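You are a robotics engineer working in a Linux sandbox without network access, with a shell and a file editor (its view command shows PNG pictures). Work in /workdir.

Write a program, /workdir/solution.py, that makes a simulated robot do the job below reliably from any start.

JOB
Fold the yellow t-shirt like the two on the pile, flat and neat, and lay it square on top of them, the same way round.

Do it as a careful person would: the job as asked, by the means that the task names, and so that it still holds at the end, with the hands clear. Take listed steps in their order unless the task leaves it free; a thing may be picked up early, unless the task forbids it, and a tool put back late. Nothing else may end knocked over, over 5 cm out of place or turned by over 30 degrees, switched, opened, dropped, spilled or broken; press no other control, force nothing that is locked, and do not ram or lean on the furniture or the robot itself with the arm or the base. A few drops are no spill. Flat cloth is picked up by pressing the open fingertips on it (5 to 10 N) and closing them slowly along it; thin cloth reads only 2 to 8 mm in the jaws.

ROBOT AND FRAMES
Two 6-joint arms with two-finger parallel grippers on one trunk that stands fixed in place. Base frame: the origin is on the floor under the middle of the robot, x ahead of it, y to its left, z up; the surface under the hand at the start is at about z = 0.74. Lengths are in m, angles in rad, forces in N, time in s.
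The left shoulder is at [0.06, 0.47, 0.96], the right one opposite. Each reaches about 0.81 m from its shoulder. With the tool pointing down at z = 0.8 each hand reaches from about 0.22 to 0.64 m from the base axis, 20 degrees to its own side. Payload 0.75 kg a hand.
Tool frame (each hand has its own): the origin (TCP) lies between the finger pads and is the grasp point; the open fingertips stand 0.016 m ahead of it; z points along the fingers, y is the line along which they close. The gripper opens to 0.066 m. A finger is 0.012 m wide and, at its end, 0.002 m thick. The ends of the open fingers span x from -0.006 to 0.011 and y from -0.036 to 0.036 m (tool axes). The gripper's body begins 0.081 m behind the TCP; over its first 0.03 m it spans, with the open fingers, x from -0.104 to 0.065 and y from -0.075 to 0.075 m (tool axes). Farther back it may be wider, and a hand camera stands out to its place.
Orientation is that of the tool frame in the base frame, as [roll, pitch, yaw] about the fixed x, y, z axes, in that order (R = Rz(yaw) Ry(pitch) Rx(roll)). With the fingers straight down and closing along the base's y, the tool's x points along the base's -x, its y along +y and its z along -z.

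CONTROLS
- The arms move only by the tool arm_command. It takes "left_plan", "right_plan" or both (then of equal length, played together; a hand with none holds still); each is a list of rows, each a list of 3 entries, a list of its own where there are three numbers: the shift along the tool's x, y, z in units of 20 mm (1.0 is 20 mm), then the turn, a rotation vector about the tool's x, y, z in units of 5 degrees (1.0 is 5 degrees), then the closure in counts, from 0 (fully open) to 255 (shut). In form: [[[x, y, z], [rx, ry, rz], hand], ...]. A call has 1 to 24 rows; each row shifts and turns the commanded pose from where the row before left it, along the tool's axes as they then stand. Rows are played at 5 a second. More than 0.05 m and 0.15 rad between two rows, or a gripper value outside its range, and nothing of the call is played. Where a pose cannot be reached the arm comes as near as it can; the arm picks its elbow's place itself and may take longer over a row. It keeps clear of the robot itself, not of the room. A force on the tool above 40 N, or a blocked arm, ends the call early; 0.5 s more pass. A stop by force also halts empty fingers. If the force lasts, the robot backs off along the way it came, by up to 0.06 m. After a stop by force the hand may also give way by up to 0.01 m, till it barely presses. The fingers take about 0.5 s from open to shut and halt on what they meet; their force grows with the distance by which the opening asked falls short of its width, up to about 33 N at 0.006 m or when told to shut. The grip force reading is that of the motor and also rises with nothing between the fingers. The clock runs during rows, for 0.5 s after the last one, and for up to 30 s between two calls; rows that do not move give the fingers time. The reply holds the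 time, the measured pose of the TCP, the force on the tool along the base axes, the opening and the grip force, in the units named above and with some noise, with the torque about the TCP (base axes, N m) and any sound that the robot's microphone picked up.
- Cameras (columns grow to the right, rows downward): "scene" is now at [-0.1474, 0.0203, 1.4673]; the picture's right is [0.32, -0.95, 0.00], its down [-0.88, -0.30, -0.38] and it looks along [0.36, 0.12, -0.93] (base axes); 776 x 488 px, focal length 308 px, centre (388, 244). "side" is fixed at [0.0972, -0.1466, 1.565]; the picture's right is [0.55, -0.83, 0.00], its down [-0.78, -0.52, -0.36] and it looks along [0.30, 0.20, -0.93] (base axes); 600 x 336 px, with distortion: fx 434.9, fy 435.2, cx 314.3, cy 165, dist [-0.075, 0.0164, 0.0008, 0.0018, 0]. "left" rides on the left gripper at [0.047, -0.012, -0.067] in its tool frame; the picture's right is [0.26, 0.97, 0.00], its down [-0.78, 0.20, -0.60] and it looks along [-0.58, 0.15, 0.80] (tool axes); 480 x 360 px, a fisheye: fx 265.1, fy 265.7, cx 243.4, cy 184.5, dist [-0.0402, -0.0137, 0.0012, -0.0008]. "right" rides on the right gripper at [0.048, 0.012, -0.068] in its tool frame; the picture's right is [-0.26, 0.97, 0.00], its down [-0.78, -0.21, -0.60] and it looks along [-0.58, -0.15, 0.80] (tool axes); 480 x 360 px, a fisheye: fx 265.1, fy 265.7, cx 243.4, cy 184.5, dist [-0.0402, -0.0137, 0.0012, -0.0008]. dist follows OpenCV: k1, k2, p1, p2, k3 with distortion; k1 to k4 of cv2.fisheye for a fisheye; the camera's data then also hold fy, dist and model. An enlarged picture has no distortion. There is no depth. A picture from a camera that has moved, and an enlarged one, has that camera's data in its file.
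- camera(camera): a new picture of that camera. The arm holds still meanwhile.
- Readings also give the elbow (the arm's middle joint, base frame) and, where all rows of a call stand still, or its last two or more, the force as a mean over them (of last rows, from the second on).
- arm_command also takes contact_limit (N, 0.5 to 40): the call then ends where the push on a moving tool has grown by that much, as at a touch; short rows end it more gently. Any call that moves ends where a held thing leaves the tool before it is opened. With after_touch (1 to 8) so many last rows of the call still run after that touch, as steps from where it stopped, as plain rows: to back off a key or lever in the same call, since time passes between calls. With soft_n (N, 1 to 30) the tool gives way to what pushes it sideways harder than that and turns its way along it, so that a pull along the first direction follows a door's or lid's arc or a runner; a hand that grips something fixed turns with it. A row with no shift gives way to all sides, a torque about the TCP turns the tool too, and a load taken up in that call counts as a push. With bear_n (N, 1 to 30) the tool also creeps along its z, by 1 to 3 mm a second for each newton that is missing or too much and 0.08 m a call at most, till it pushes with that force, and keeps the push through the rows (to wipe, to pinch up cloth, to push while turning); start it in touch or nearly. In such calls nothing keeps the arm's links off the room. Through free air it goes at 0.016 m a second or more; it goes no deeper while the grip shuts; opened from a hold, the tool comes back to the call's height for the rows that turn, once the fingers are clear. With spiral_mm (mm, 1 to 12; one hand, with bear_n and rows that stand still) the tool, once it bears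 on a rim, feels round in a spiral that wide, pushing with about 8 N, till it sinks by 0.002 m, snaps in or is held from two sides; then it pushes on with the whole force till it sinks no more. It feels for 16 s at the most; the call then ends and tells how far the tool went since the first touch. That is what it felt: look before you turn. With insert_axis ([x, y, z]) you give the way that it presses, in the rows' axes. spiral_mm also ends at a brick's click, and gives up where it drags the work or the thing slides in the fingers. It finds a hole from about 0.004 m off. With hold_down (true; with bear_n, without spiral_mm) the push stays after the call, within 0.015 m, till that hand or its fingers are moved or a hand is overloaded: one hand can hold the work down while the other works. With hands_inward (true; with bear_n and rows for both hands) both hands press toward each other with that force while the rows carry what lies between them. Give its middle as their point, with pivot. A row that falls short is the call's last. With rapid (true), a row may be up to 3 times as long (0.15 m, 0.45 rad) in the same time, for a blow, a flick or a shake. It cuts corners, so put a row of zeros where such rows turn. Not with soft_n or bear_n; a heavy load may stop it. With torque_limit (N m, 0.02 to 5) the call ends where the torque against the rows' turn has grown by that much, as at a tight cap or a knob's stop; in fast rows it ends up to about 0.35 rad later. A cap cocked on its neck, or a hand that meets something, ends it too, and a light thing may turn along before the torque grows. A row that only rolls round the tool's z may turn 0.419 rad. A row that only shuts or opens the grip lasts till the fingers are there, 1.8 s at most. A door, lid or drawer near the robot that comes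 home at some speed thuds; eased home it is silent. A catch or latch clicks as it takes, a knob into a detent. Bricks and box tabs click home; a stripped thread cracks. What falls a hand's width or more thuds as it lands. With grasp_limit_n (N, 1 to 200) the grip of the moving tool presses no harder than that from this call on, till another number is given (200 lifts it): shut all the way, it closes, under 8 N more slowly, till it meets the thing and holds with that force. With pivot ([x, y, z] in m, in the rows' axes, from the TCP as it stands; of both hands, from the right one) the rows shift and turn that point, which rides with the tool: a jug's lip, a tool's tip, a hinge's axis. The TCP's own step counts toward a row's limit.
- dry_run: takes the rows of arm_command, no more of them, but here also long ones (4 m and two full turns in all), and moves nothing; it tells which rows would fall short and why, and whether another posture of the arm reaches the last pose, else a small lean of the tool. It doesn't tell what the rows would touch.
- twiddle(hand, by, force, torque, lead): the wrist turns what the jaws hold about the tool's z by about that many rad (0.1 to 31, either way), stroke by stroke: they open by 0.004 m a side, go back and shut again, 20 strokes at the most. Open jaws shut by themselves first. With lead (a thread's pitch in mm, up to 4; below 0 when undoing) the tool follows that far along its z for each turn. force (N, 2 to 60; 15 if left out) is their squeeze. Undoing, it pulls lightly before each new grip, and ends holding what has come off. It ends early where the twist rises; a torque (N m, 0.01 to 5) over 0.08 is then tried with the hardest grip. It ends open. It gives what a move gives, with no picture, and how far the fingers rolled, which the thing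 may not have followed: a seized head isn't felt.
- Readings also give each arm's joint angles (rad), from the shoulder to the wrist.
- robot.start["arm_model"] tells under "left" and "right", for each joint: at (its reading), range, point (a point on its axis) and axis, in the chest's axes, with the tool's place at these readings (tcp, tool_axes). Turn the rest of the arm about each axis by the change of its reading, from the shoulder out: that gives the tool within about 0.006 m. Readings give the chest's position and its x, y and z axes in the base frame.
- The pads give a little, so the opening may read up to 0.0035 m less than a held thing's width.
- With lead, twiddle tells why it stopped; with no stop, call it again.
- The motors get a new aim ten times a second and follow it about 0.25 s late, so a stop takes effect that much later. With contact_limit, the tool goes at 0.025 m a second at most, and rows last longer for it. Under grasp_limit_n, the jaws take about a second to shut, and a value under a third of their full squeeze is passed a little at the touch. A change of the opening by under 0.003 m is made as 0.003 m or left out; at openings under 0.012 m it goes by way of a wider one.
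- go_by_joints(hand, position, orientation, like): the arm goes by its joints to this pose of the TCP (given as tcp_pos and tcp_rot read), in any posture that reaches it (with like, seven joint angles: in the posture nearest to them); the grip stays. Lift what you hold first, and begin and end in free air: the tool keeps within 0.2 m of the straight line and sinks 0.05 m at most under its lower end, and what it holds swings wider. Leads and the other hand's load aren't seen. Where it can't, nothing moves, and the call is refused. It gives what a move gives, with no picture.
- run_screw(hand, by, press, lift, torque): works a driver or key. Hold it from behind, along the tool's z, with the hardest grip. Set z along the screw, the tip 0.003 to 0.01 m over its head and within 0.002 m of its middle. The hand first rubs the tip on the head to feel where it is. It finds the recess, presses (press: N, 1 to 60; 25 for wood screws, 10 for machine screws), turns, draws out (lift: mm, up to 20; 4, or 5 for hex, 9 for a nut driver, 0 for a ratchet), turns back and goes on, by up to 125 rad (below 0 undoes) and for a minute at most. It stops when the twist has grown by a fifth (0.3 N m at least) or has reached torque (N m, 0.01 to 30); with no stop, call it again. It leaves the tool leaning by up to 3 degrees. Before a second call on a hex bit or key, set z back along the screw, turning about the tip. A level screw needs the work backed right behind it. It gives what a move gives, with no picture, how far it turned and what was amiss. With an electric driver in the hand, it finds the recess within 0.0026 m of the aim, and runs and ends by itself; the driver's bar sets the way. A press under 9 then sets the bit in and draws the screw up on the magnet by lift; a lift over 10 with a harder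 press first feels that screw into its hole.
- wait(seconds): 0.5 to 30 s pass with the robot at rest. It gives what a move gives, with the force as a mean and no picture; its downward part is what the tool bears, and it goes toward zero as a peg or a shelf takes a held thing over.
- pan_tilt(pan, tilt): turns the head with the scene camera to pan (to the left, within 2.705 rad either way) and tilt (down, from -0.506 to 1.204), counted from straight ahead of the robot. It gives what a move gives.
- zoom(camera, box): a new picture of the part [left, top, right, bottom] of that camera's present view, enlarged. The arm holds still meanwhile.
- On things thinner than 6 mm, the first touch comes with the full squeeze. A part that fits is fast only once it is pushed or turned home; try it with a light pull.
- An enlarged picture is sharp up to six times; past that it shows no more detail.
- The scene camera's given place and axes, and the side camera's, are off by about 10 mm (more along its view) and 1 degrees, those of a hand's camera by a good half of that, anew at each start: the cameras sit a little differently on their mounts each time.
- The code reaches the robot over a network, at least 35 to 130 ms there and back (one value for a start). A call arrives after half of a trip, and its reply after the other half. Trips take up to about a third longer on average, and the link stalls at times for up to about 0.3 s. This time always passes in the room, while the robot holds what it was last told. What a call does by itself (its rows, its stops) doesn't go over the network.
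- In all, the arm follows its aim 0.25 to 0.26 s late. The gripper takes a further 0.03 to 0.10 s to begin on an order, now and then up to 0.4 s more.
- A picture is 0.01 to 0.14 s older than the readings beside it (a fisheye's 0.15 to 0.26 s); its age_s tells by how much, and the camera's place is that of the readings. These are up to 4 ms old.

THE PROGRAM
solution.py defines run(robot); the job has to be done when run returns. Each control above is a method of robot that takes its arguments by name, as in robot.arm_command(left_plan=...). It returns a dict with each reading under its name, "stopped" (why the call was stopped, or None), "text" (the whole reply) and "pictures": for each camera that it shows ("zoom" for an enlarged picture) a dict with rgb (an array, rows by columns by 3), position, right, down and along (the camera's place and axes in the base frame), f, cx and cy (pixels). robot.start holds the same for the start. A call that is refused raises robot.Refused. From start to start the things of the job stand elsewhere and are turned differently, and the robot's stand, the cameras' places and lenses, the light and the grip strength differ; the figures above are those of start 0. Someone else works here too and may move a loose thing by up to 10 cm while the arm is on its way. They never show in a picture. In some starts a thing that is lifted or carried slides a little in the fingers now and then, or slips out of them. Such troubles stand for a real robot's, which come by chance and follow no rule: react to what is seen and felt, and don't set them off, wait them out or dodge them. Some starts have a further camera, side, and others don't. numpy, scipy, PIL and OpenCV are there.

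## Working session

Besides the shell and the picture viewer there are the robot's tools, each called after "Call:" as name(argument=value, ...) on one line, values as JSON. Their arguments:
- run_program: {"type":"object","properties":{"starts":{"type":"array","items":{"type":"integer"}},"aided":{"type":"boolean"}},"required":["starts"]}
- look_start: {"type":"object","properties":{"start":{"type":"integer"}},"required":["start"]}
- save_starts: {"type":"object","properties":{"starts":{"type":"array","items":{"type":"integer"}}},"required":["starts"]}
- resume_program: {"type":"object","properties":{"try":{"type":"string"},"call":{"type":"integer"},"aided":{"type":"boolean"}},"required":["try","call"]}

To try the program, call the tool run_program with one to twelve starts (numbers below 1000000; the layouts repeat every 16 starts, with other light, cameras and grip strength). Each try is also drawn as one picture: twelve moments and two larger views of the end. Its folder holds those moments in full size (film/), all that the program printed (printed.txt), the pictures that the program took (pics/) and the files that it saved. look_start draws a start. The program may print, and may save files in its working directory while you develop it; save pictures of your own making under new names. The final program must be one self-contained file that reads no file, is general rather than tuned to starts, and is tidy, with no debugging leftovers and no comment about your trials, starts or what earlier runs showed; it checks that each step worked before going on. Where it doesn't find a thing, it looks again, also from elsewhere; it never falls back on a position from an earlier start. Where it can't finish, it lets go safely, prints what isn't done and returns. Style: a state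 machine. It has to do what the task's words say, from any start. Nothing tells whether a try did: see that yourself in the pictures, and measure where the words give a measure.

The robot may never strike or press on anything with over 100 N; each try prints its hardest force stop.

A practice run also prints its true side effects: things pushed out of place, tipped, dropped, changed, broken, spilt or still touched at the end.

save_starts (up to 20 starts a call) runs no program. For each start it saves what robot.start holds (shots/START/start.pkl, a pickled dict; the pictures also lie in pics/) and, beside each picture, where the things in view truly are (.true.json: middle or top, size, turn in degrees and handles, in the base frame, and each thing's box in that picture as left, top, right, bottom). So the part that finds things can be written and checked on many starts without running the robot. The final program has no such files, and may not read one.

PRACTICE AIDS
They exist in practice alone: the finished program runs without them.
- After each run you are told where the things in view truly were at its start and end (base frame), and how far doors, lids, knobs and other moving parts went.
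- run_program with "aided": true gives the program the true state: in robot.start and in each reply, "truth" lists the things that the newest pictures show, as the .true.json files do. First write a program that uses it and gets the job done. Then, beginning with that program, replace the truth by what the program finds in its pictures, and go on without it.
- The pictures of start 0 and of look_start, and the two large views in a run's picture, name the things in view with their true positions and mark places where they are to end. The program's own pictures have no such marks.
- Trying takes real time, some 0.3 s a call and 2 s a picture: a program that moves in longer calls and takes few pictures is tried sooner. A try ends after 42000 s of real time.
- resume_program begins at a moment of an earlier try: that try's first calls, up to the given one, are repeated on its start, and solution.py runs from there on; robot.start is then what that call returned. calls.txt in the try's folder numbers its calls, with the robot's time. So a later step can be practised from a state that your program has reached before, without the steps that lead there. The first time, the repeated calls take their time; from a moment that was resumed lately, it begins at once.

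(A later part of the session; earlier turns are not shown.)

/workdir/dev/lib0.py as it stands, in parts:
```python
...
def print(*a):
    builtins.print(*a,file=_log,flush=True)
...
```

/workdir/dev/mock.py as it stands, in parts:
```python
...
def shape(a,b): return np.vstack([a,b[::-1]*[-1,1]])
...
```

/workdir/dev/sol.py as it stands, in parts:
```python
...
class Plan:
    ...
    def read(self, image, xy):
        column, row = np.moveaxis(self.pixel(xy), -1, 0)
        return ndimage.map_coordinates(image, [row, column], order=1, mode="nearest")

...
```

```bash
cd /workdir; cat dev/rows.py dev/pick.py; ls runs | tail -30; ls runs/025_start45; python3 dev/rows.py 025 300 held check_strip packet laid check_pile
```

```text
"""rows.py RUN size tag,tag,... : one row a start, the last picture of each tag ('+tag' = first)"""
import sys,cv2,glob,numpy as np
S=int(sys.argv[2]); R=[]
for d in sorted(sum([glob.glob(f'/workdir/runs/{r}' if '_' in r else f'/workdir/runs/{r}_*') for r in sys.argv[1].split(',')],[])):
    T=[]
    for tag in sys.argv[3].split(','):
        fs=sorted(glob.glob(d+f'/v*_{tag.lstrip("+")}.jpg')); o=np.zeros((S,S,3),np.uint8)
        if fs:
            f=fs[0 if tag[0]=='+' else -1]; im=cv2.imread(f); k=min(S/im.shape[1],S/im.shape[0]); im=cv2.resize(im,None,fx=k,fy=k,interpolation=cv2.INTER_AREA)[:S,:S]; o[:im.shape[0],:im.shape[1]]=im
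            cv2.putText(o,d.split('/')[-1].replace('start','')+' '+f.split('/')[-1][1:-4],(3,13),0,.42,(255,0,0),1)
        T.append(o)
    R.append(np.hstack(T))
cv2.imwrite('/workdir/tmp/a.jpg',np.vstack(R))
"""pick.py cols size run:i,j,k ...  -> tmp/a.jpg"""
import sys,cv2,glob,numpy as np
cols,S=int(sys.argv[1]),int(sys.argv[2]); T=[]
for a in sys.argv[3:]:
    r,ids=a.split(':')
    for d in sorted(glob.glob(f'/workdir/runs/{r}')):
        fs=sorted(glob.glob(d+'/v[0-9]*.jpg'))
        sel=[f for f in fs if any((i.isdigit() and int(i)==int(f.split('/')[-1][1:3])) or (not i.isdigit() and i in f.split('/')[-1]) for i in ids.split(','))]
        for f in sel:
            im=cv2.imread(f); k=min(S/im.shape[1],S/im.shape[0]); im=cv2.resize(im,None,fx=k,fy=k,interpolation=cv2.INTER_AREA)[:S,:S]
            o=np.zeros((S,S,3),np.uint8); o[:im.shape[0],:im.shape[1]]=im
            cv2.putText(o,d.split('/')[-1].replace('start','')+' '+f.split('/')[-1][1:-4],(3,13),0,.42,(255,0,0),1); T.append(o)
T+=[T[0]*0]*(-len(T)%cols)
cv2.imwrite('/workdir/tmp/a.jpg',np.vstack([np.hstack(T[i:i+cols]) for i in range(0,len(T),cols)]))
018_start29
018_start30
019_start24
019_start29
019_start30
019_start32
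019_start35
019_start41
020_start20
020_start45
020_start47
020_start49
020_start50
020_start53
020_start54
020_start55
020_start56
020_start57
020_start59
020_start60
021_start45
022_start45
023_start45
024_start45
025_start20
025_start30
025_start45
025_start49
025_start55
025_start60
calls.txt
ck000.pkl
ck008.pkl
ck012.pkl
ck016.pkl
ck024.pkl
ck026.pkl
ck030.pkl
ck034.pkl
ck039.pkl
ck042.pkl
ck046.pkl
ck050.pkl
ck059.pkl
ck062.pkl
film
film.png
log.txt
mont0.jpg
pics
printed.txt
solution.py
v00_assess.jpg
v01_hang.jpg
v02_assess.jpg
v03_held.jpg
v04_check_strip.jpg
v05_packet.jpg
v06_over.jpg
v07_laid.jpg
v08_check_pile.jpg
```

View /workdir/tmp/a.jpg

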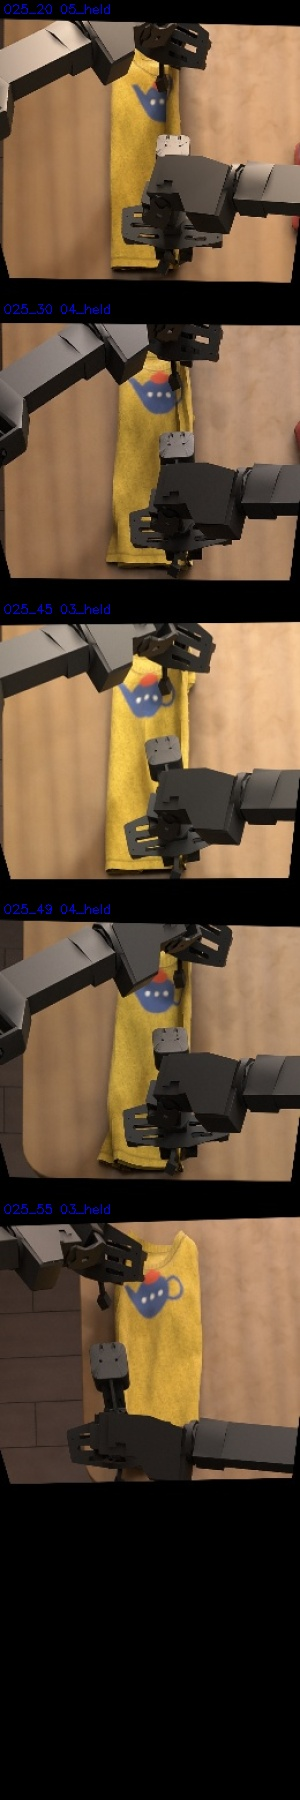

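```bash
cd /workdir; python3 dev/rows.py 025 300 assess,check_strip,packet,over,laid,check_pile
```

```text
(no output)
```

View /workdir/tmp/a.jpg

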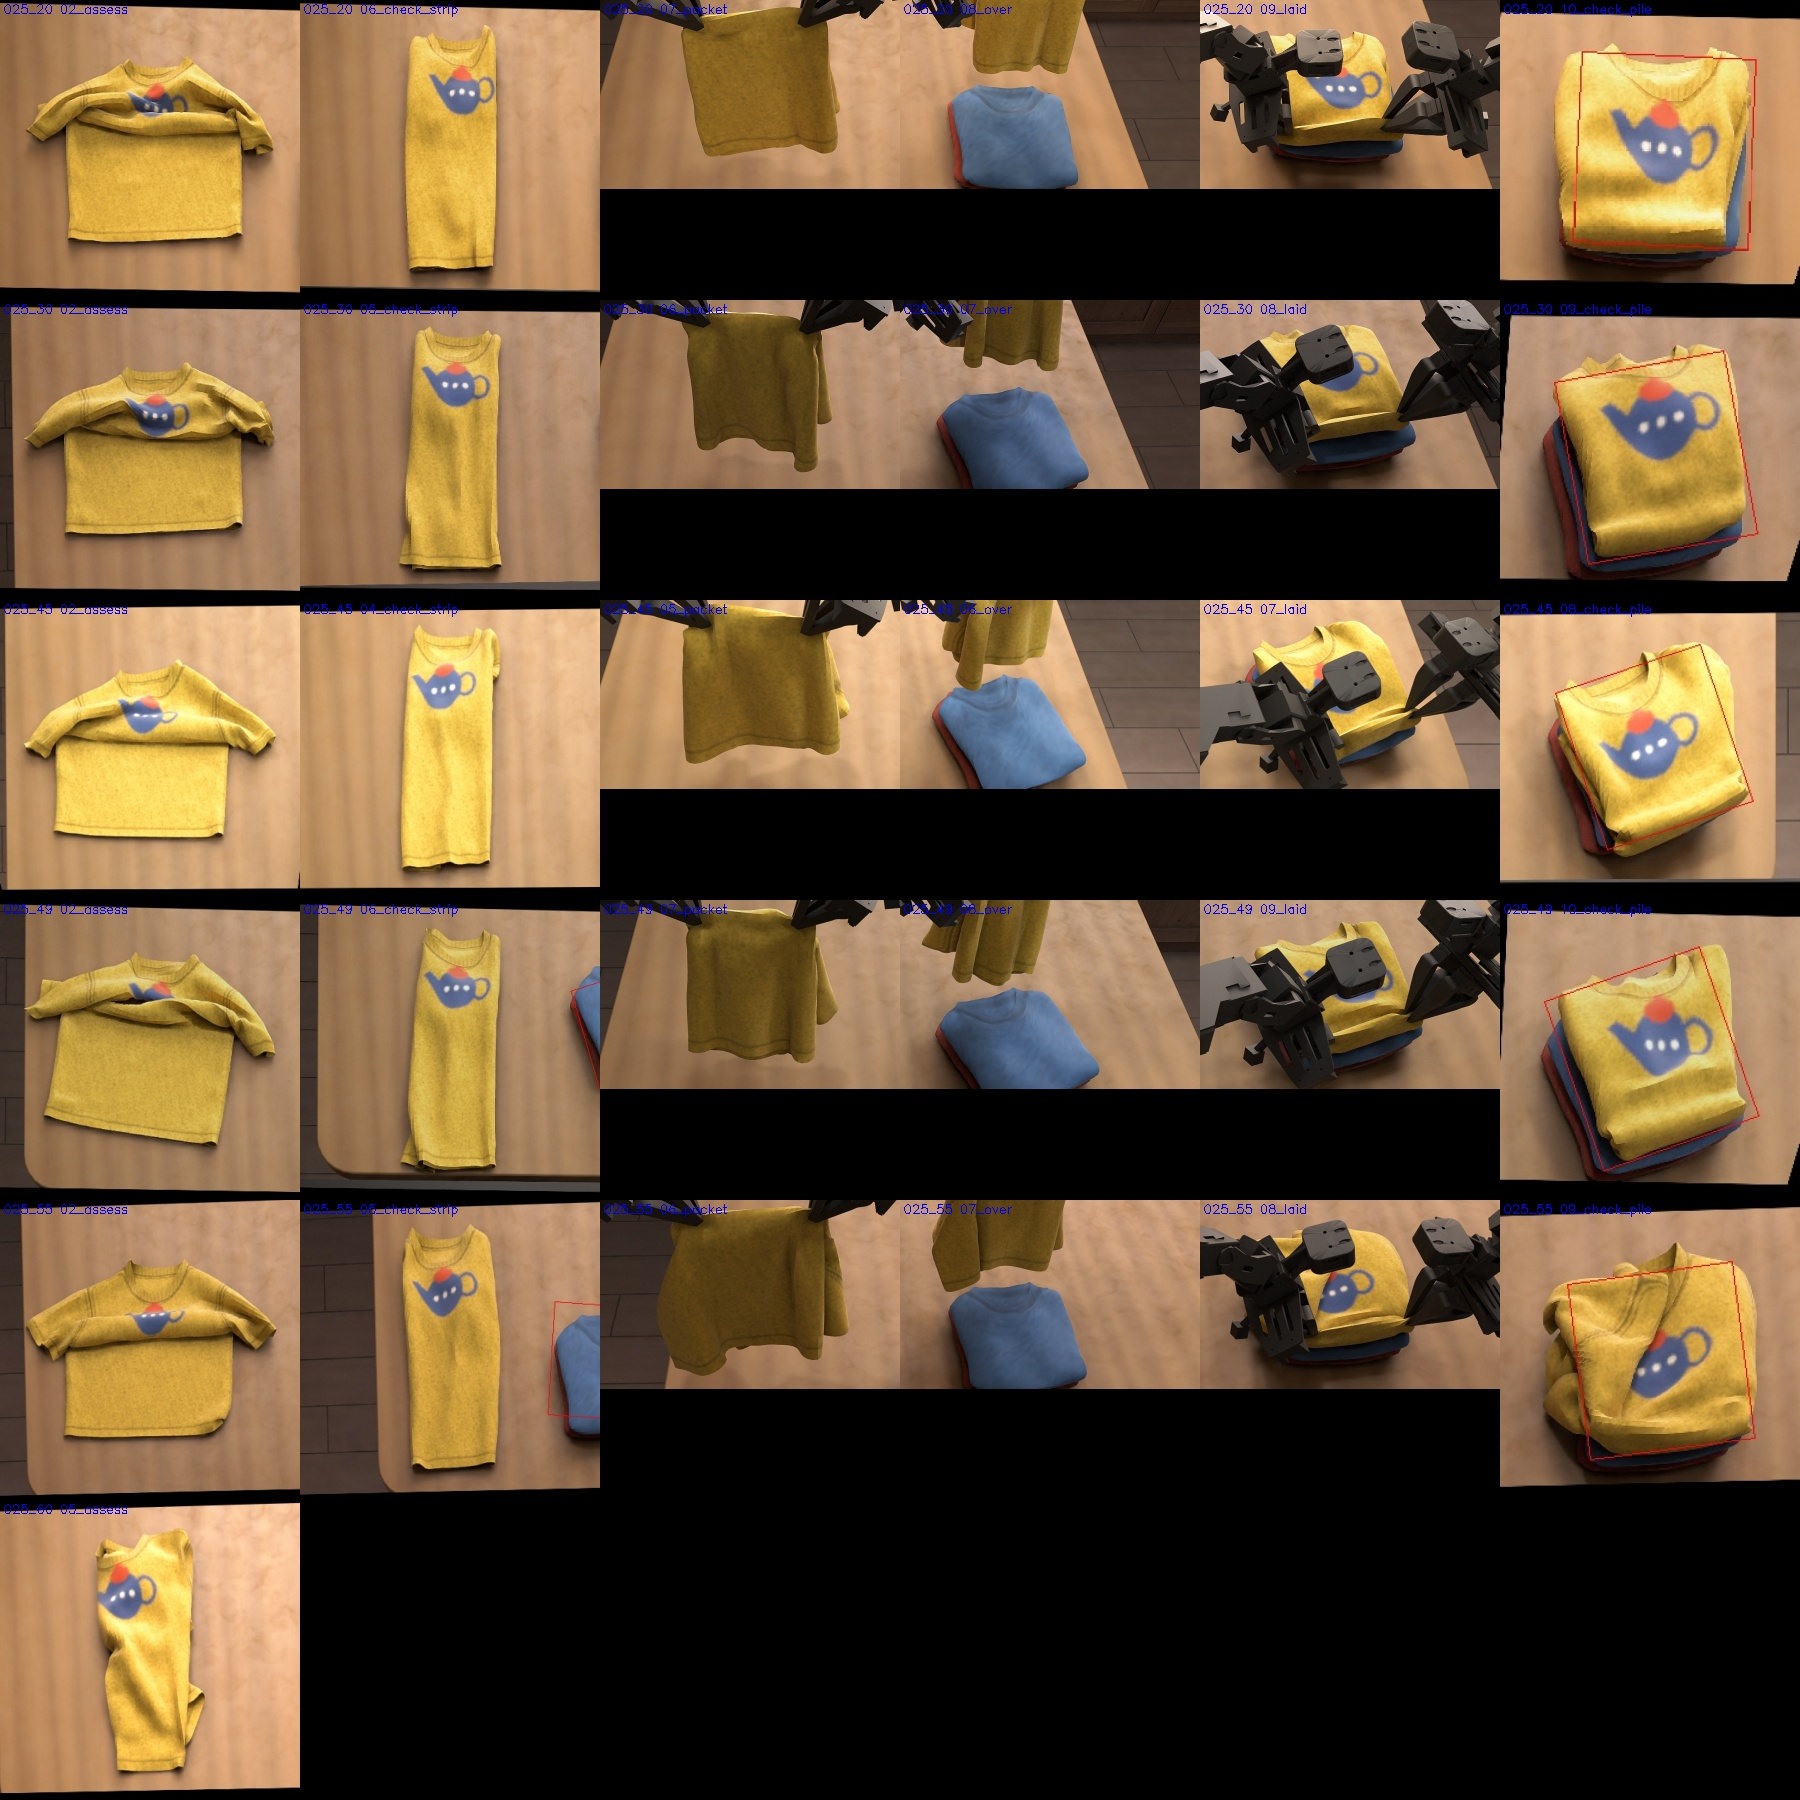

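```bash
cd /workdir; for d in runs/020_* runs/025_*; do echo "== $d"; awk '/STATE take_strip/{p=1} /STATE check_pile/{p=0} p' $d/log.txt | grep -v "truth\|piles\|pile ends" | cut -c1-260 | sed -n '2p;5p;6p;7p'; grep "TRUE on\|packet edges\|  strip \[" $d/log.txt | cut -c1-330| tail -3; done
```

```text
== runs/020_start20
   pinch left meet [0.455 0.179] place [0.449 0.179] cost 0.35 fingers [ 0.013 -0.479 -0.878] y [1.    0.026 0.   ] right meet [0.458 0.056] place [0.452 0.056] cost 0.42 fingers [ 0.028  0.564 -0.825] y [-0.999  0.049 -0.   ]
  . t=67.7 real=1248 n=9 l:[0.453 0.177 0.761] lag[-3 -1 -9] F[ 8 -5 -6] o=6.6 r:[0.456 0.057 0.754] lag[ -3   0 -16] F[14 14 -8] o=5.6
STATE lay_on_pile call=51 t=67.7 real=1248
  . t=69.3 real=1299 n=5 l:[0.455 0.178 0.996] lag[ -1   0 -14] F[ 2 -1 -5] o=6.6 r:[0.458 0.058 0.99 ] lag[ -1   1 -20] F[ 1  2 -4] o=5.6
   strip [0.173 0.368] [0.653 0.121] [-1.    -0.026] ends 0.012 0.377
   TRUE on pile: corners [[91.0, 93.0], [93.0, -91.0], [-115.0, -64.0], [-88.0, 96.0]] centre [2. 9.] neck [  17. -101.] own [[-78.0, -62.0], [111.0, -59.0], [-21.0, -55.0], [-27.0, -57.0]] top 0.822 pile [0.399, -0.245, 0.77] -92.0
   packet edges L [111. 109. 104.  96.  93.  89.  88.  87.] R [ 98. 109. 104. 101.  99.  96.  93.  90.] ends [[-96, -97, -100], [92, 99, 96]] print [ 12. -11.]
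== runs/020_start45
== runs/020_start47
   pinch left meet [0.464 0.173] place [0.458 0.173] cost 0.36 fingers [ 0.008 -0.479 -0.878] y [1.    0.017 0.   ] right meet [0.466 0.047] place [0.46  0.048] cost 0.42 fingers [ 0.032  0.564 -0.825] y [-0.998  0.058  0.   ]
  . t=67.2 real=1429 n=9 l:[0.463 0.172 0.762] lag[-3 -1 -8] F[ 8 -5 -7] o=6.1 r:[0.464 0.047 0.756] lag[ -4  -2 -14] F[11 10 -8] o=5.1
STATE lay_on_pile call=51 t=67.2 real=1429
  . t=68.8 real=1484 n=5 l:[0.466 0.174 0.996] lag[  0   2 -14] F[ 2 -2 -4] o=6.1 r:[0.467 0.049 0.992] lag[ -1   0 -18] F[11 12  1] o=5.1
   strip [0.175 0.373] [0.662 0.115] [-1.    -0.017] ends 0.012 0.381
   packet edges L [104. 101. 102.  97.  92.  91.  92.  90.] R [113. 117. 114. 109. 103.  99.  98.  90.] ends [[-103, -99, -102], [91, 95, 91]] print [ 14. -10.]
== runs/020_start49
   pinch left meet [0.45  0.172] place [0.444 0.172] cost 0.32 fingers [-0.027 -0.388 -0.921] y [ 0.998 -0.07  -0.   ] right meet [0.442 0.057] place [0.436 0.057] cost 0.49 fingers [ 0.045  0.643 -0.765] y [-0.998  0.07   0.   ]
  . t=81.6 real=1496 n=9 l:[0.444 0.171 0.76 ] lag[ -7  -2 -10] F[ 3 -2 -7] o=6.5 r:[0.44  0.058 0.756] lag[ -4   0 -14] F[ 7 10 -8] o=6.7
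STATE lay_on_pile call=60 t=81.6 real=1496
  . t=83.3 real=1545 n=5 l:[0.448 0.171 0.996] lag[ -3  -1 -14] F[ 1 -1 -5] o=6.5 r:[0.442 0.058 0.989] lag[ -2   0 -21] F[ 2  1 -5] o=6.5
   strip [0.175 0.387] [0.644 0.103] [-0.998  0.07 ] ends 0.020 0.398
   strip [0.175 0.387] [0.643 0.103] [-0.998  0.07 ] ends 0.019 0.397
== runs/020_start50
   pinch left meet [0.479 0.198] place [0.473 0.198] cost 0.29 fingers [ 0.01  -0.295 -0.955] y [ 0.999  0.035 -0.   ] right meet [0.484 0.062] place [0.478 0.063] cost 0.98 fingers [ 0.074  0.64  -0.765] y [-0.993  0.115  0.   ]
  . t=69.6 real=1381 n=9 l:[0.473 0.199 0.758] lag[ -9  -1 -12] F[ 2 -1 -6] o=6.5 r:[0.481 0.063 0.754] lag[ -5   0 -16] F[14 15 -8] o=6.2
STATE lay_on_pile call=52 t=69.6 real=1381
  . t=71.2 real=1423 n=5 l:[0.479 0.199 0.998] lag[ -3  -1 -12] F[ 1 -1 -5] o=6.5 r:[0.484 0.063 0.988] lag[ -2   0 -22] F[ 3  3 -5] o=6.2
   strip [0.185 0.365] [0.679 0.137] [-0.999 -0.035] ends 0.010 0.373
   packet edges L [101. 118. 123. 122. 110. 102. 104. 108.] R [52. 88. 90. 91. 93. 93. 93. 95.] ends [[-102, -98, -64], [107, 105, 93]] print [ -3. -20.]
== runs/020_start53
   pinch left meet [0.429 0.173] place [0.423 0.173] cost 0.35 fingers [-0.008 -0.479 -0.878] y [ 1.    -0.017 -0.   ] right meet [0.426 0.048] place [0.42  0.048] cost 0.36 fingers [ 0.01   0.565 -0.825] y [-1.     0.017  0.   ]
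  . t=80.5 real=1503 n=9 l:[0.428 0.172 0.762] lag[-3  0 -8] F[ 6 -3 -7] o=7.4 r:[0.424 0.05  0.755] lag[ -3  -2 -15] F[ 9 11 -8] o=6.3
STATE lay_on_pile call=60 t=80.5 real=1503
  . t=82.1 real=1549 n=5 l:[0.428 0.17  0.997] lag[ -3  -2 -13] F[ 2  0 -6] o=7.4 r:[0.427 0.051 0.995] lag[  0  -1 -15] F[-5 -4 -6] o=6.3
   TRUE on pile: corners [[-90.0, 100.0], [88.0, 89.0], [102.0, -79.0], [-100.0, -66.0]] centre [-0. 10.] neck [ 13. -91.] own [[-92.0, -57.0], [85.0, -69.0], [-5.0, -41.0], [-13.0, -31.0]] top 0.817 pile [0.395, -0.239, 0.77] -83.0
   packet edges L [ 96. 109. 110. 108. 105. 102.  99.  95.] R [110. 110. 109. 107. 103. 100.  99.  96.] ends [[-85, -89, -106], [99, 101, 91]] print [15. -9.]
   TRUE on pile: corners [[-91.0, 100.0], [87.0, 89.0], [103.0, -79.0], [-99.0, -67.0]] centre [-1. 10.] neck [ 14. -92.] own [[-91.0, -58.0], [85.0, -69.0], [-6.0, -42.0], [-14.0, -31.0]] top 0.817 pile [0.406, -0.279, 0.77] -80.0
== runs/020_start54
   pinch left meet [0.451 0.186] place [0.445 0.187] cost 0.39 fingers [-0.042 -0.478 -0.878] y [ 0.996 -0.087  0.   ] right meet [0.44  0.059] place [0.434 0.06 ] cost 0.34 fingers [ 0.049  0.562 -0.825] y [-0.996  0.087  0.   ]
  . t=68.8 real=1310 n=9 l:[0.448 0.184 0.762] lag[-3 -1 -8] F[ 5 -2 -7] o=6.3 r:[0.439 0.059 0.755] lag[ -3  -2 -15] F[12 12 -7] o=6.7
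STATE lay_on_pile call=51 t=68.8 real=1310
  . t=70.5 real=1354 n=5 l:[0.45  0.184 0.999] lag[ -1  -1 -11] F[ 0 -1 -5] o=6.3 r:[0.439 0.061 1.003] lag[-2  1 -7] F[ -9 -10  -6] o=6.7
   strip [0.184 0.371] [0.642 0.107] [-0.996  0.087] ends 0.015 0.384
   TRUE on pile: corners [[96.0, 96.0], [108.0, -78.0], [-107.0, -50.0], [-85.0, 101.0]] centre [10. 13.] neck [ 18. -94.] own [[-61.0, -61.0], [100.0, -56.0], [2.0, -43.0], [-37.0, -52.0]] top 0.815 pile [0.403, -0.187, 0.77] -103.0
   packet edges L [ 87.  99. 104. 104.  99.  90.  92.  92.] R [109. 112. 111. 109. 106. 104. 102.  99.] ends [[-86, -92, -104], [98, 102, 101]] print [11.  0.]
== runs/020_start55
== runs/020_start56
   pinch left meet [0.457 0.176] place [0.451 0.176] cost 0.37 fingers [-0.013 -0.479 -0.878] y [ 1.    -0.026 -0.   ] right meet [0.453 0.048] place [0.447 0.049] cost 0.37 fingers [ 0.015  0.564 -0.825] y [-1.     0.026  0.   ]
  . t=68.3 real=1279 n=9 l:[0.455 0.173 0.762] lag[-3 -3 -8] F[ 8 -4 -7] o=5.1 r:[0.451 0.05  0.753] lag[ -4  -1 -17] F[10 10 -7] o=4.4
STATE lay_on_pile call=52 t=68.3 real=1279
  . t=70.0 real=1324 n=5 l:[0.456 0.174 0.996] lag[ -3  -2 -14] F[ 0 -1 -6] o=5.1 r:[0.455 0.052 0.992] lag[  0   1 -18] F[ 1  1 -5] o=4.4
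   strip [0.177 0.375] [0.652 0.107] [-1.     0.026] ends 0.018 0.386
   packet edges L [ 94.  97. 108. 111. 110. 104. 105. 100.] R [92. 95. 97. 96. 89. 88. 87. 84.] ends [[-104, -114, -106], [89, 93, 80]] print [  7. -15.]
== runs/020_start57
   pinch left meet [0.446 0.177] place [0.44  0.177] cost 0.36 fingers [-0.004 -0.479 -0.878] y [ 1.    -0.009  0.   ] right meet [0.445 0.052] place [0.439 0.052] cost 0.37 fingers [ 0.005  0.565 -0.825] y [-1.     0.009  0.   ]
  . t=64.8 real=1393 n=9 l:[0.445 0.174 0.759] lag[ -3  -3 -11] F[ 6 -4 -8] o=6.0 r:[0.443 0.052 0.756] lag[ -2   0 -14] F[13 13 -6] o=6.0
STATE lay_on_pile call=51 t=64.8 real=1393
  . t=66.4 real=1442 n=5 l:[0.444 0.177 0.996] lag[ -4   0 -14] F[ 2 -1 -5] o=6.0 r:[0.445 0.052 0.99 ] lag[  0   0 -20] F[ 3  2 -6] o=6.0
   strip [0.178 0.366] [0.643 0.113] [-1.     0.009] ends 0.018 0.382
   TRUE on pile: corners [[-94.0, 88.0], [93.0, 87.0], [107.0, -77.0], [-107.0, -56.0]] centre [2. 5.] neck [ 19. -98.] own [[-65.0, -63.0], [103.0, -67.0], [-15.0, -40.0], [-19.0, -52.0]] top 0.823 pile [0.375, -0.293, 0.77] -79.0
   packet edges L [101. 102. 100. 100. 100. 100.  99.  97.] R [110. 111. 109. 106. 106. 102. 100. 100.] ends [[-91, -97, -104], [88, 93, 87]] print [ 17. -13.]
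== runs/020_start59
   pinch left meet [0.463 0.185] place [0.457 0.184] cost 0.29 fingers [ 0.02  -0.389 -0.921] y [0.999 0.052 0.   ] right meet [0.47  0.045] place [0.464 0.045] cost 0.48 fingers [ 0.013  0.564 -0.825] y [-1.     0.023  0.   ]
  . t=78.9 real=1392 n=9 l:[0.458 0.184 0.76 ] lag[ -6  -1 -10] F[ 2 -1 -6] o=4.8 r:[0.469 0.046 0.753] lag[ -4  -1 -17] F[15 15 -8] o=6.9
STATE lay_on_pile call=59 t=78.9 real=1392
  . t=80.8 real=1445 n=5 l:[0.463 0.185 0.998] lag[ -1   0 -12] F[ 2  0 -6] o=4.8 r:[0.473 0.049 0.989] lag[  0   2 -21] F[18 18  2] o=6.9
   TRUE on pile: corners [[100.0, 97.0], [120.0, -69.0], [-97.0, -68.0], [-99.0, 87.0]] centre [10. 10.] neck [  12. -103.] own [[-67.0, -66.0], [73.0, -47.0], [46.0, -62.0], [-27.0, -37.0]] top 0.815 pile [0.367, -0.176, 0.77] -100.0
   packet edges L [ 97. 105. 107. 105.  99.  93.  95.  99.] R [106. 114. 117. 118. 114. 110. 108. 101.] ends [[-97, -99, -107], [97, 102, 98]] print [10. -4.]
   TRUE on pile: corners [[100.0, 99.0], [121.0, -67.0], [-95.0, -69.0], [-97.0, 85.0]] centre [11. 10.] neck [  15. -103.] own [[-63.0, -68.0], [74.0, -46.0], [47.0, -61.0], [-24.0, -38.0]] top 0.816 pile [0.351, -0.285, 0.77] -99.0
== runs/020_start60
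== runs/025_start20
   pinch left meet [0.438 0.151] place [0.432 0.151] cost 0.44 fingers [-0.005 -0.565 -0.825] y [ 1.    -0.009  0.   ] right meet [0.437 0.048] place [0.431 0.049] cost 0.37 fingers [ 0.005  0.565 -0.825] y [-1.     0.009  0.   ]
  . t=89.2 real=1234 n=9 l:[0.438 0.149 0.762] lag[-2 -2 -8] F[ 8 -5 -8] o=6.0 r:[0.435 0.05  0.755] lag[ -3   1 -15] F[11 13 -8] o=6.4
STATE lay_on_pile call=65 t=89.2 real=1234
  . t=91.0 real=1272 n=5 l:[0.438 0.149 0.999] lag[ -2  -2 -11] F[ 2 -2 -6] o=6.0 r:[0.435 0.05  1.   ] lag[ -2   1 -10] F[-6 -6 -6] o=6.4
   strip [0.144 0.369] [0.634 0.097] [-1.     0.009] ends 0.024 0.388
   TRUE on pile: corners [[56.0, 103.0], [73.0, -69.0], [-101.0, -75.0], [-91.0, 100.0]] centre [-18.  15.] neck [ -8. -84.] own [[-51.0, -58.0], [23.0, -64.0], [-68.0, -41.0], [-14.0, -16.0]] top 0.82 pile [0.399, -0.245, 0.77] -92.0
   packet edges L [101. 104. 105. 105. 103.  99.  98.  95.] R [75. 78. 78. 73. 69. 65. 61. 58.] ends [[-95, -81, -92], [97, 97, 88]] print [-8. -2.]
== runs/025_start30
   pinch left meet [0.427 0.14 ] place [0.421 0.14 ] cost 0.44 fingers [-0.015 -0.564 -0.825] y [ 1.    -0.026  0.   ] right meet [0.424 0.042] place [0.418 0.042] cost 0.50 fingers [ 0.017  0.644 -0.765] y [-1.     0.026  0.   ]
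  . t=74.7 real=1083 n=9 l:[0.426 0.136 0.762] lag[-3 -3 -8] F[ 7 -5 -7] o=6.2 r:[0.423 0.043 0.757] lag[ -3  -1 -13] F[10 11 -8] o=4.2
STATE lay_on_pile call=53 t=74.7 real=1083
  . t=76.3 real=1117 n=5 l:[0.427 0.139 1.   ] lag[ -2  -1 -10] F[ 2 -2 -6] o=6.2 r:[0.425 0.044 0.992] lag[ -1   1 -18] F[ 2  2 -4] o=4.2
   strip [0.147 0.378] [0.623 0.086] [-1.     0.026] ends 0.014 0.387
   TRUE on pile: corners [[-75.0, 86.0], [67.0, 84.0], [89.0, -90.0], [-80.0, -94.0]] centre [-2. -1.] neck [  -2. -101.] own [[-35.0, -74.0], [66.0, -48.0], [-32.0, -63.0], [33.0, -41.0]] top 0.821 pile [0.442, -0.251, 0.77] -81.0
   packet edges L [87. 82. 79. 76. 76. 77. 78. 75.] R [88. 89. 87. 85. 84. 82. 80. 76.] ends [[-101, -94, -102], [87, 89, 78]] print [  6. -32.]
== runs/025_start45
   pinch left meet [0.456 0.152] place [0.45  0.153] cost 0.46 fingers [-0.02  -0.564 -0.825] y [ 0.999 -0.035  0.   ] right meet [0.452 0.051] place [0.446 0.052] cost 0.36 fingers [ 0.02   0.564 -0.825] y [-0.999  0.035  0.   ]
  . t=63.4 real=948 n=9 l:[0.454 0.149 0.761] lag[-3 -2 -9] F[ 6 -5 -8] o=4.9 r:[0.45  0.053 0.755] lag[ -4   0 -15] F[12 14 -8] o=6.4
STATE lay_on_pile call=50 t=63.4 real=948
  . t=65.0 real=985 n=5 l:[0.454 0.151 0.996] lag[ -3   0 -14] F[ 1 -1 -6] o=4.9 r:[0.453 0.054 0.99 ] lag[ -2   1 -20] F[ 1  1 -4] o=6.1
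   strip [0.146 0.385] [0.651 0.094] [-0.999  0.035] ends 0.016 0.386
   TRUE on pile: corners [[-78.0, 99.0], [74.0, 91.0], [97.0, -61.0], [-94.0, -77.0]] centre [-1. 15.] neck [-23. -88.] own [[-58.0, -55.0], [57.0, -37.0], [13.0, -52.0], [33.0, -14.0]] top 0.819 pile [0.348, -0.272, 0.77] -72.0
   packet edges L [90. 96. 98. 95. 93. 88. 85. 80.] R [105. 107. 104.  98.  92.  88.  89.  84.] ends [[-97, -93, -102], [109, 102, 92]] print [-9.  2.]
== runs/025_start49
   pinch left meet [0.444 0.141] place [0.438 0.142] cost 0.45 fingers [-0.025 -0.564 -0.825] y [ 0.999 -0.044  0.   ] right meet [0.44  0.045] place [0.434 0.045] cost 0.50 fingers [ 0.028  0.644 -0.765] y [-0.999  0.044  0.   ]
  . t=88.5 real=1110 n=9 l:[0.442 0.14  0.762] lag[-4  0 -8] F[ 2 -3 -8] o=4.7 r:[0.439 0.046 0.756] lag[  0  -2 -14] F[ 6  8 -7] o=6.3
STATE lay_on_pile call=61 t=88.5 real=1110
  . t=90.3 real=1149 n=5 l:[0.445 0.141 0.998] lag[ -2   1 -12] F[ 1 -2 -8] o=4.7 r:[0.441 0.047 0.992] lag[  1  -1 -18] F[ 1  1 -6] o=6.3
   strip [0.146 0.391] [0.639 0.083] [-0.999  0.044] ends 0.019 0.400
   packet edges L [74. 76. 76. 75. 74. 75. 78. 70.] R [108. 105.  99.  92.  88.  81.  76.  75.] ends [[-97, -85, -95], [92, 91, 88]] print [ 11. -13.]
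   TRUE on pile: corners [[-71.0, 85.0], [62.0, 95.0], [89.0, -69.0], [-68.0, -86.0]] centre [2. 8.] neck [ 12. -84.] own [[-8.0, -48.0], [74.0, -72.0], [-37.0, -57.0], [9.0, -37.0]] top 0.82 pile [0.511, -0.322, 0.77] -74.0
== runs/025_start55
   pinch left meet [0.463 0.125] place [0.457 0.125] cost 0.43 fingers [ 0.025 -0.564 -0.825] y [0.999 0.044 0.   ] right meet [0.468 0.016] place [0.462 0.015] cost 0.40 fingers [-0.025  0.564 -0.825] y [-0.999 -0.044  0.   ]
  . t=84.0 real=977 n=9 l:[0.461 0.123 0.764] lag[-6 -3 -6] F[ 8 -6 -7] o=3.6 r:[0.465 0.016 0.755] lag[ -1  -2 -15] F[14 14 -8] o=5.1
STATE lay_on_pile call=57 t=84.0 real=977
  . t=85.6 real=1004 n=5 l:[0.459 0.127 0.998] lag[ -7   2 -12] F[ 1 -2 -5] o=3.6 r:[0.467 0.015 1.007] lag[ 0 -3 -3] F[-12  -9  -5] o=4.9
   TRUE on pile: corners [[-83.0, 79.0], [81.0, 90.0], [109.0, -72.0], [-99.0, -88.0]] centre [-6.  1.] neck [ -20. -101.] own [[-90.0, -49.0], [49.0, -59.0], [40.0, -78.0], [-104.0, -69.0]] top 0.826 pile [0.41, -0.181, 0.77] -85.0
   packet edges L [113. 115. 114. 119. 121. 126. 117.  88.] R [ 98. 101. 102. 100.  96.  95.  92.  86.] ends [[-93, -105, -100], [89, 95, 89]] print [-1.  8.]
   TRUE on pile: corners [[-83.0, 77.0], [81.0, 91.0], [109.0, -72.0], [-97.0, -89.0]] centre [-5.  1.] neck [ -19. -102.] own [[-92.0, -51.0], [49.0, -59.0], [40.0, -78.0], [-105.0, -70.0]] top 0.826 pile [0.458, -0.461, 0.77] -78.0
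== runs/025_start60
```

```bash
cd /workdir; ls runs/025_start45/film runs/025_start45/pics | head -60; python3 -c "
import cv2,glob,numpy as np
T=[]
for s in (20,30,45,49):
    im=cv2.imread(f'runs/025_start{s}/film.png'); print(im.shape); h=im.shape[0]; T.append(im[int(h*.58):])
im=np.vstack(T); k=1500/im.shape[0]; cv2.imwrite('tmp/a.jpg',cv2.resize(im,None,fx=min(k,1),fy=min(k,1),interpolation=cv2.INTER_AREA))"
```

```text
runs/025_start45/film:
00_0s.png
01_4s.png
02_11s.png
03_23s.png
04_30s.png
05_37s.png
06_44s.png
07_50s.png
08_56s.png
09_71s.png
10_77s.png
11_78s.png

runs/025_start45/pics:
000_left.json
000_left.png
000_right.json
000_right.png
000_scene.json
000_scene.png
000_side.json
000_side.png
003_scene.json
003_scene.png
004_zoom.json
004_zoom.png
006_zoom.json
006_zoom.png
008_zoom.json
008_zoom.png
011_zoom.json
011_zoom.png
012_zoom.json
012_zoom.png
013_zoom.json
013_zoom.png
015_zoom.json
015_zoom.png
027_zoom.json
027_zoom.png
032_zoom.json
032_zoom.png
033_zoom.json
033_zoom.png
034_zoom.json
034_zoom.png
037_zoom.json
037_zoom.png
048_zoom.json
048_zoom.png
052_zoom.json
052_zoom.png
053_zoom.json
053_zoom.png
054_zoom.json
054_zoom.png
056_zoom.json
056_zoom.png
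061_zoom.json
(1000, 1280, 3)
(1000, 1280, 3)
(1000, 1280, 3)
(1000, 1280, 3)
```

View /workdir/tmp/a.jpg

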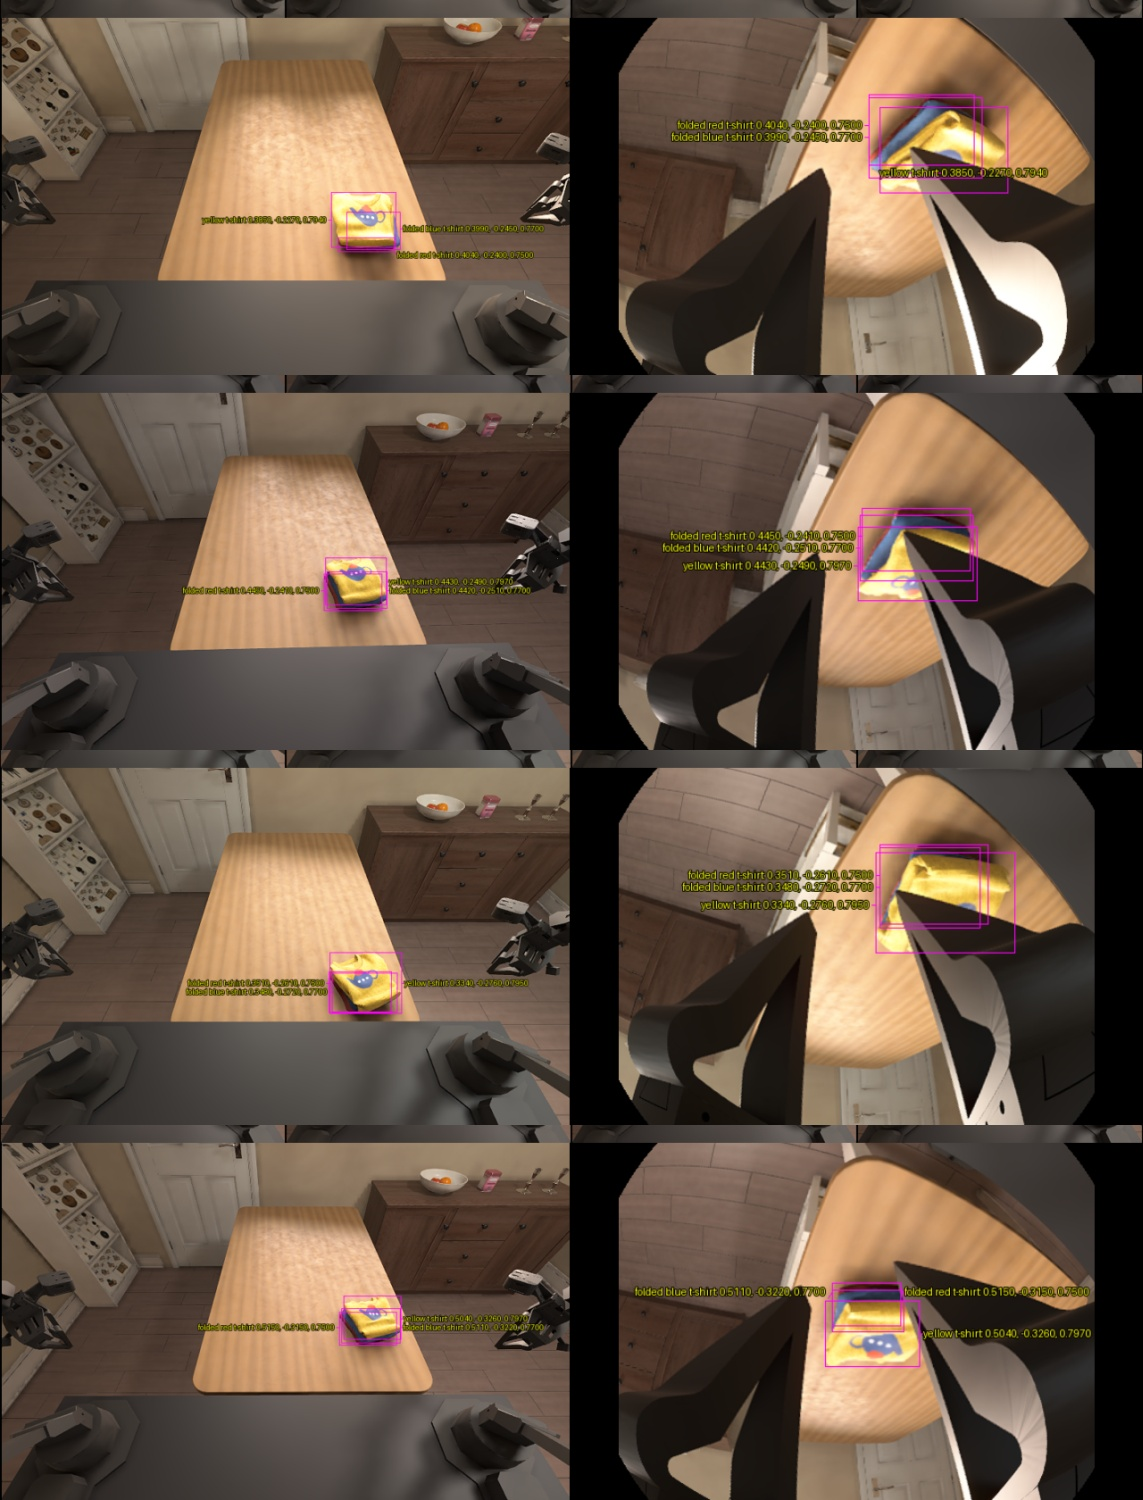

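```bash
cd /workdir; for s in 20 30 45 49 55; do echo == $s; grep "truth look" runs/025_start$s/log.txt | sed 's/.*open/open/' | cut -c1-40; done; python3 - <<'E'
import pickle,json,glob
print(open(sorted(glob.glob('/workdir/shots/100/pics/*scene*.true.json'))[0]).read()[:2500])
E
```

```text
== 20
open 0.24 top 0.8 corners [[0.282, -0.06
open 0.71 top 0.776 corners [[0.333, 0.2
open 0.42 top 0.771 corners [[0.279, 0.1
open 0.46 top 0.768 corners [[0.245, 0.1
open 0.28 top 0.82 corners [[0.294, -0.2
== 30
open 0.23 top 0.8 corners [[0.323, -0.10
open 0.67 top 0.777 corners [[0.344, 0.2
open 0.47 top 0.765 corners [[0.242, 0.0
open 0.27 top 0.821 corners [[0.345, -0.
== 45
open 0.24 top 0.8 corners [[0.22, -0.042
open 0.69 top 0.778 corners [[0.356, 0.2
open 0.45 top 0.771 corners [[0.268, 0.0
open 0.29 top 0.819 corners [[0.23, -0.2
== 49
open 0.23 top 0.8 corners [[0.305, -0.08
open 0.73 top 0.775 corners [[0.307, -0.
open 0.45 top 0.77 corners [[0.241, 0.01
open 0.45 top 0.77 corners [[0.241, 0.01
open 0.25 top 0.821 corners [[0.371, -0.
open 0.26 top 0.82 corners [[0.41, -0.27
== 55
open 0.24 top 0.8 corners [[0.341, -0.07
open 0.76 top 0.772 corners [[0.353, 0.1
open 0.47 top 0.772 corners [[0.275, 0.1
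open 0.47 top 0.772 corners [[0.275, 0.1
open 0.33 top 0.826 corners [[0.324, -0.
open 0.32 top 0.826 corners [[0.365, -0.
{"time_s": 0.0, "things": [{"name": "yellow t-shirt", "centre": [0.391, -0.001, 0.763], "corners": [[0.282, -0.061, 0.754], [0.43, -0.108, 0.764], [0.494, -0.026, 0.743], [0.369, 0.118, 0.745]], "top_z": 0.8, "own_corners": [[0.3, -0.007, 0.742], [0.36, -0.076, 0.755], [0.432, -0.097, 0.752], [0.372, 0.105, 0.741]], "lies_open": 0.24, "neck": [0.491, -0.052, 0.755], "box": [258, 167, 356, 252]}, {"name": "folded blue t-shirt", "centre": [0.399, -0.245, 0.77], "size": [0.18, 0.199, 0.02], "yaw": -92.0, "tilt": 0, "foot_top_z": [0.76, 0.781], "box": [375, 143, 467, 219]}, {"name": "folded red t-shirt", "centre": [0.404, -0.24, 0.75], "size": [0.18, 0.199, 0.02], "yaw": -95.0, "tilt": 0, "foot_top_z": [0.737, 0.762], "box": [373, 166, 460, 222]}]}
```

```bash
cd /workdir; grep -v "truth\|piles\|pile ends\|option" runs/025_start60/log.txt | cut -c1-250 | sed -n '8,60p'
```

```text
   hem 0.40 area 0.030 print False frame [0.46  0.319] [-0.314 -0.949]
   upper 0.32
STATE open_heap call=12 t=11.3 real=45
   pinch left meet [0.4   0.114] place [0.394 0.114] cost 0.28 fingers [ 0.014 -0.295 -0.955] y [0.999 0.047 0.   ] right meet [ 0.44  -0.091] place [ 0.446 -0.093] cost 0.19 fingers [ 0.103  0.277 -0.955] y [-0.937  0.35   0.   ]
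  . t=14.9 real=55 n=12 l:[0.392 0.116 0.787] lag[-2  1  2] F[-6  5  2] o=40.0 r:[ 0.445 -0.096  0.787] lag[-1 -2  2] F[-8 -7  3] o=45.1
  . t=16.2 real=119 n=3 l:[0.395 0.112 0.744] lag[ 0 -1  6] F[-6  6  8] o=40.0 r:[ 0.447 -0.094  0.748] lag[ 1 -2 10] F[-12 -12  17] o=45.8
  . t=19.1 real=320 n=9 l:[0.398 0.114 0.761] lag[-4  0 -9] F[ 7 -7 -6] o=3.8 r:[ 0.439 -0.091  0.76 ] lag[ -2  -1 -10] F[10  9 -7] o=0.0
   FAILED the right hand holds no cloth
STATE recover call=16 t=19.1 real=320
STATE release call=16 t=19.1 real=320
  . t=21.1 real=383 n=2 l:[0.396 0.115 0.788] lag[ -6   1 -12] F[ 0 -2 -6] o=31.7 r:[ 0.437 -0.092  0.787] lag[ -4  -2 -13] F[ 3  1 -6] o=32.0
STATE assess call=17 t=21.1 real=383
  . t=24.1 real=401 n=12 l:[0.238 0.498 1.002] lag[-2 -2 -8] F[ 1  1 -5] o=31.7 r:[ 0.239 -0.499  1.004] lag[-1  1 -6] F[ 1  0 -4] o=32.0
   hem 0.40 area 0.029 print False frame [0.44  0.326] [-0.267 -0.964]
   upper 0.31
STATE open_heap call=21 t=24.1 real=405
   pinch left meet [0.399 0.113] place [0.393 0.113] cost 0.27 fingers [ 0.022 -0.295 -0.955] y [0.997 0.074 0.   ] right meet [ 0.445 -0.08 ] place [ 0.451 -0.082] cost 0.15 fingers [ 0.134  0.263 -0.955] y [-0.891  0.454  0.   ]
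  . t=28.0 real=413 n=12 l:[0.391 0.113 0.79 ] lag[-2  0  5] F[-5  4  4] o=43.8 r:[ 0.451 -0.083  0.787] lag[0 0 2] F[-4 -4  3] o=49.0
  . t=29.3 real=430 n=3 l:[0.393 0.11  0.744] lag[-2 -2  6] F[-5  6  7] o=43.8 r:[ 0.455 -0.079  0.75 ] lag[ 4  3 12] F[-8 -7 13] o=49.0
  . t=31.7 real=482 n=9 l:[0.395 0.113 0.76 ] lag[ -5   0 -10] F[ 2 -2 -8] o=4.2 r:[ 0.444 -0.081  0.758] lag[ -1  -2 -12] F[ 9  7 -6] o=2.6
STATE spread call=25 t=31.7 real=482
   spot [0.53 0.11] [1. 0.]
  . t=33.1 real=510 n=3 l:[0.396 0.114 0.859] lag[ -5   1 -11] F[ 0 -1 -7] o=4.2 r:[ 0.443 -0.082  0.855] lag[ -2  -3 -15] F[ 1  2 -5] o=2.6
  . t=35.0 real=546 n=7 l:[0.278 0.23  1.072] lag[-2  0 -8] F[ 1 -2 -5] o=4.2 r:[ 0.279 -0.009  1.075] lag[-1  1 -5] F[-4 -5 -5] o=2.2
  . t=35.8 real=560 n=1 l:[0.281 0.243 1.078] lag[ 1 -2 -2] F[ 7 -5  3] o=4.2 r:[ 0.281 -0.023  1.072] lag[ 1  2 -8] F[ 7 14  6] o=2.2
  . t=36.6 real=572 n=1 l:[0.28  0.259 1.078] lag[ 0 -1 -2] F[ 7 -5  2] o=4.2 r:[ 0.281 -0.037  1.073] lag[ 1  3 -7] F[ 8 13  5] o=2.2
  . t=37.4 real=584 n=1 l:[0.281 0.274 1.079] lag[ 1 -1 -1] F[ 7 -5  3] o=4.2 r:[ 0.282 -0.053  1.074] lag[ 2  2 -6] F[ 7 12  5] o=2.2
  . t=38.2 real=602 n=1 l:[0.281 0.289 1.079] lag[ 1 -1 -1] F[ 6 -4  3] o=4.2 r:[ 0.281 -0.067  1.074] lag[ 1  3 -6] F[ 6 11  4] o=2.2
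  . t=39.0 real=619 n=1 l:[0.281 0.304 1.079] lag[ 1 -1 -1] F[ 6 -4  4] o=4.2 r:[ 0.281 -0.082  1.075] lag[ 1  3 -5] F[ 6 11  5] o=2.2
   span 0.3867118006902774 0.39
STATE lay_open call=33 t=39.0 real=622
  . t=42.5 real=682 n=14 l:[0.492 0.303 0.752] lag[-3 -2 -8] F[11 -2 -7] o=4.2 r:[ 0.493 -0.084  0.75 ] lag[ -2   1 -10] F[13 10 -5] o=2.2
  . t=44.3 real=710 n=6 l:[0.49  0.326 0.829] lag[ -5  -4 -11] F[ 0  0 -7] o=22.1 r:[ 0.49  -0.111  0.825] lag[ -5  -1 -15] F[ 1  2 -6] o=22.4
STATE assess call=35 t=44.3 real=710
  . t=47.2 real=716 n=12 l:[0.238 0.5   1.005] lag[-2  0 -5] F[ 2  1 -4] o=32.0 r:[ 0.238 -0.498  1.004] lag[-2  2 -6] F[ 0 -1 -5] o=32.3
   hem 0.89 area 0.080 print True frame [0.723 0.086] [-0.991  0.135]
   collar 0.0096 at [0.009 0.113] [-0.991  0.135]
STATE hang_by_crease call=39 t=47.2 real=720
   pinch left meet [0.571 0.022] place [0.574 0.028] cost 0.56 fingers [ 0.523 -0.212 -0.825] y [0.376 0.927 0.   ] right meet [0.349 0.062] place [0.349 0.068] cost 0.57 fingers [ 0.565 -0.006 -0.825] y [ 0.01  1.   -0.  ]
  . t=51.3 real=729 n=14 l:[0.572 0.029 0.785] lag[-2  1  0] F[-10  11   3] o=42.2 r:[0.35  0.065 0.785] lag[ 1 -3  0] F[ -4 -14   3] o=42.2
  . t=52.7 real=746 n=3 l:[0.575 0.025 0.745] lag[ 0 -2  7] F[-8  9  8] o=42.2 r:[0.352 0.07  0.746] lag[3 1 8] F[ -5 -12   8] o=41.9
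  . t=55.1 real=796 n=9 l:[0.571 0.025 0.752] lag[ -2   3 -18] F[ 14 -15  -9] o=4.2 r:[0.348 0.062 0.754] lag[ -1  -1 -16] F[ 6 18 -7] o=0.0
   FAILED the right hand holds no cloth
STATE recover call=43 t=55.1 real=796
STATE release call=43 t=55.1 real=796
  . t=57.3 real=836 n=2 l:[0.571 0.025 0.783] lag[ -2   4 -17] F[ 11 -13  -6] o=32.3 r:[0.349 0.062 0.785] lag[  0  -2 -15] F[ 5 16 -6] o=32.0
STATE assess call=44 t=57.3 real=836
  . t=60.7 real=842 n=14 l:[0.237 0.497 1.005] lag[-3 -3 -5] F[ 1  1 -5] o=32.3 r:[ 0.237 -0.499  1.005] lag[-3  1 -5] F[-3  2 -3] o=32.0
   hem 0.88 area 0.080 print True frame [0.722 0.083] [-0.996  0.089]
   collar 0.0092 at [0.031 0.109] [-0.996  0.089]
STATE hang_by_crease call=48 t=60.7 real=846
   pinch left meet [ 0.562 -0.009] place [ 0.564 -0.004] cost 1.36 fingers [ 0.505 -0.253 -0.825] y [0.448 0.894 0.   ] right meet [0.353 0.041] place [0.354 0.047] cost 0.66 fingers [ 0.642 -0.057 -0.765] y [0.089 0.996 0.   ]
  . t=65.4 real=854 n=15 l:[ 0.563 -0.003  0.787] lag[-2  0  2] F[-11  13   3] o=42.2 r:[0.354 0.044 0.785] lag[ 0 -3  0] F[ -5 -12   4] o=41.9
```

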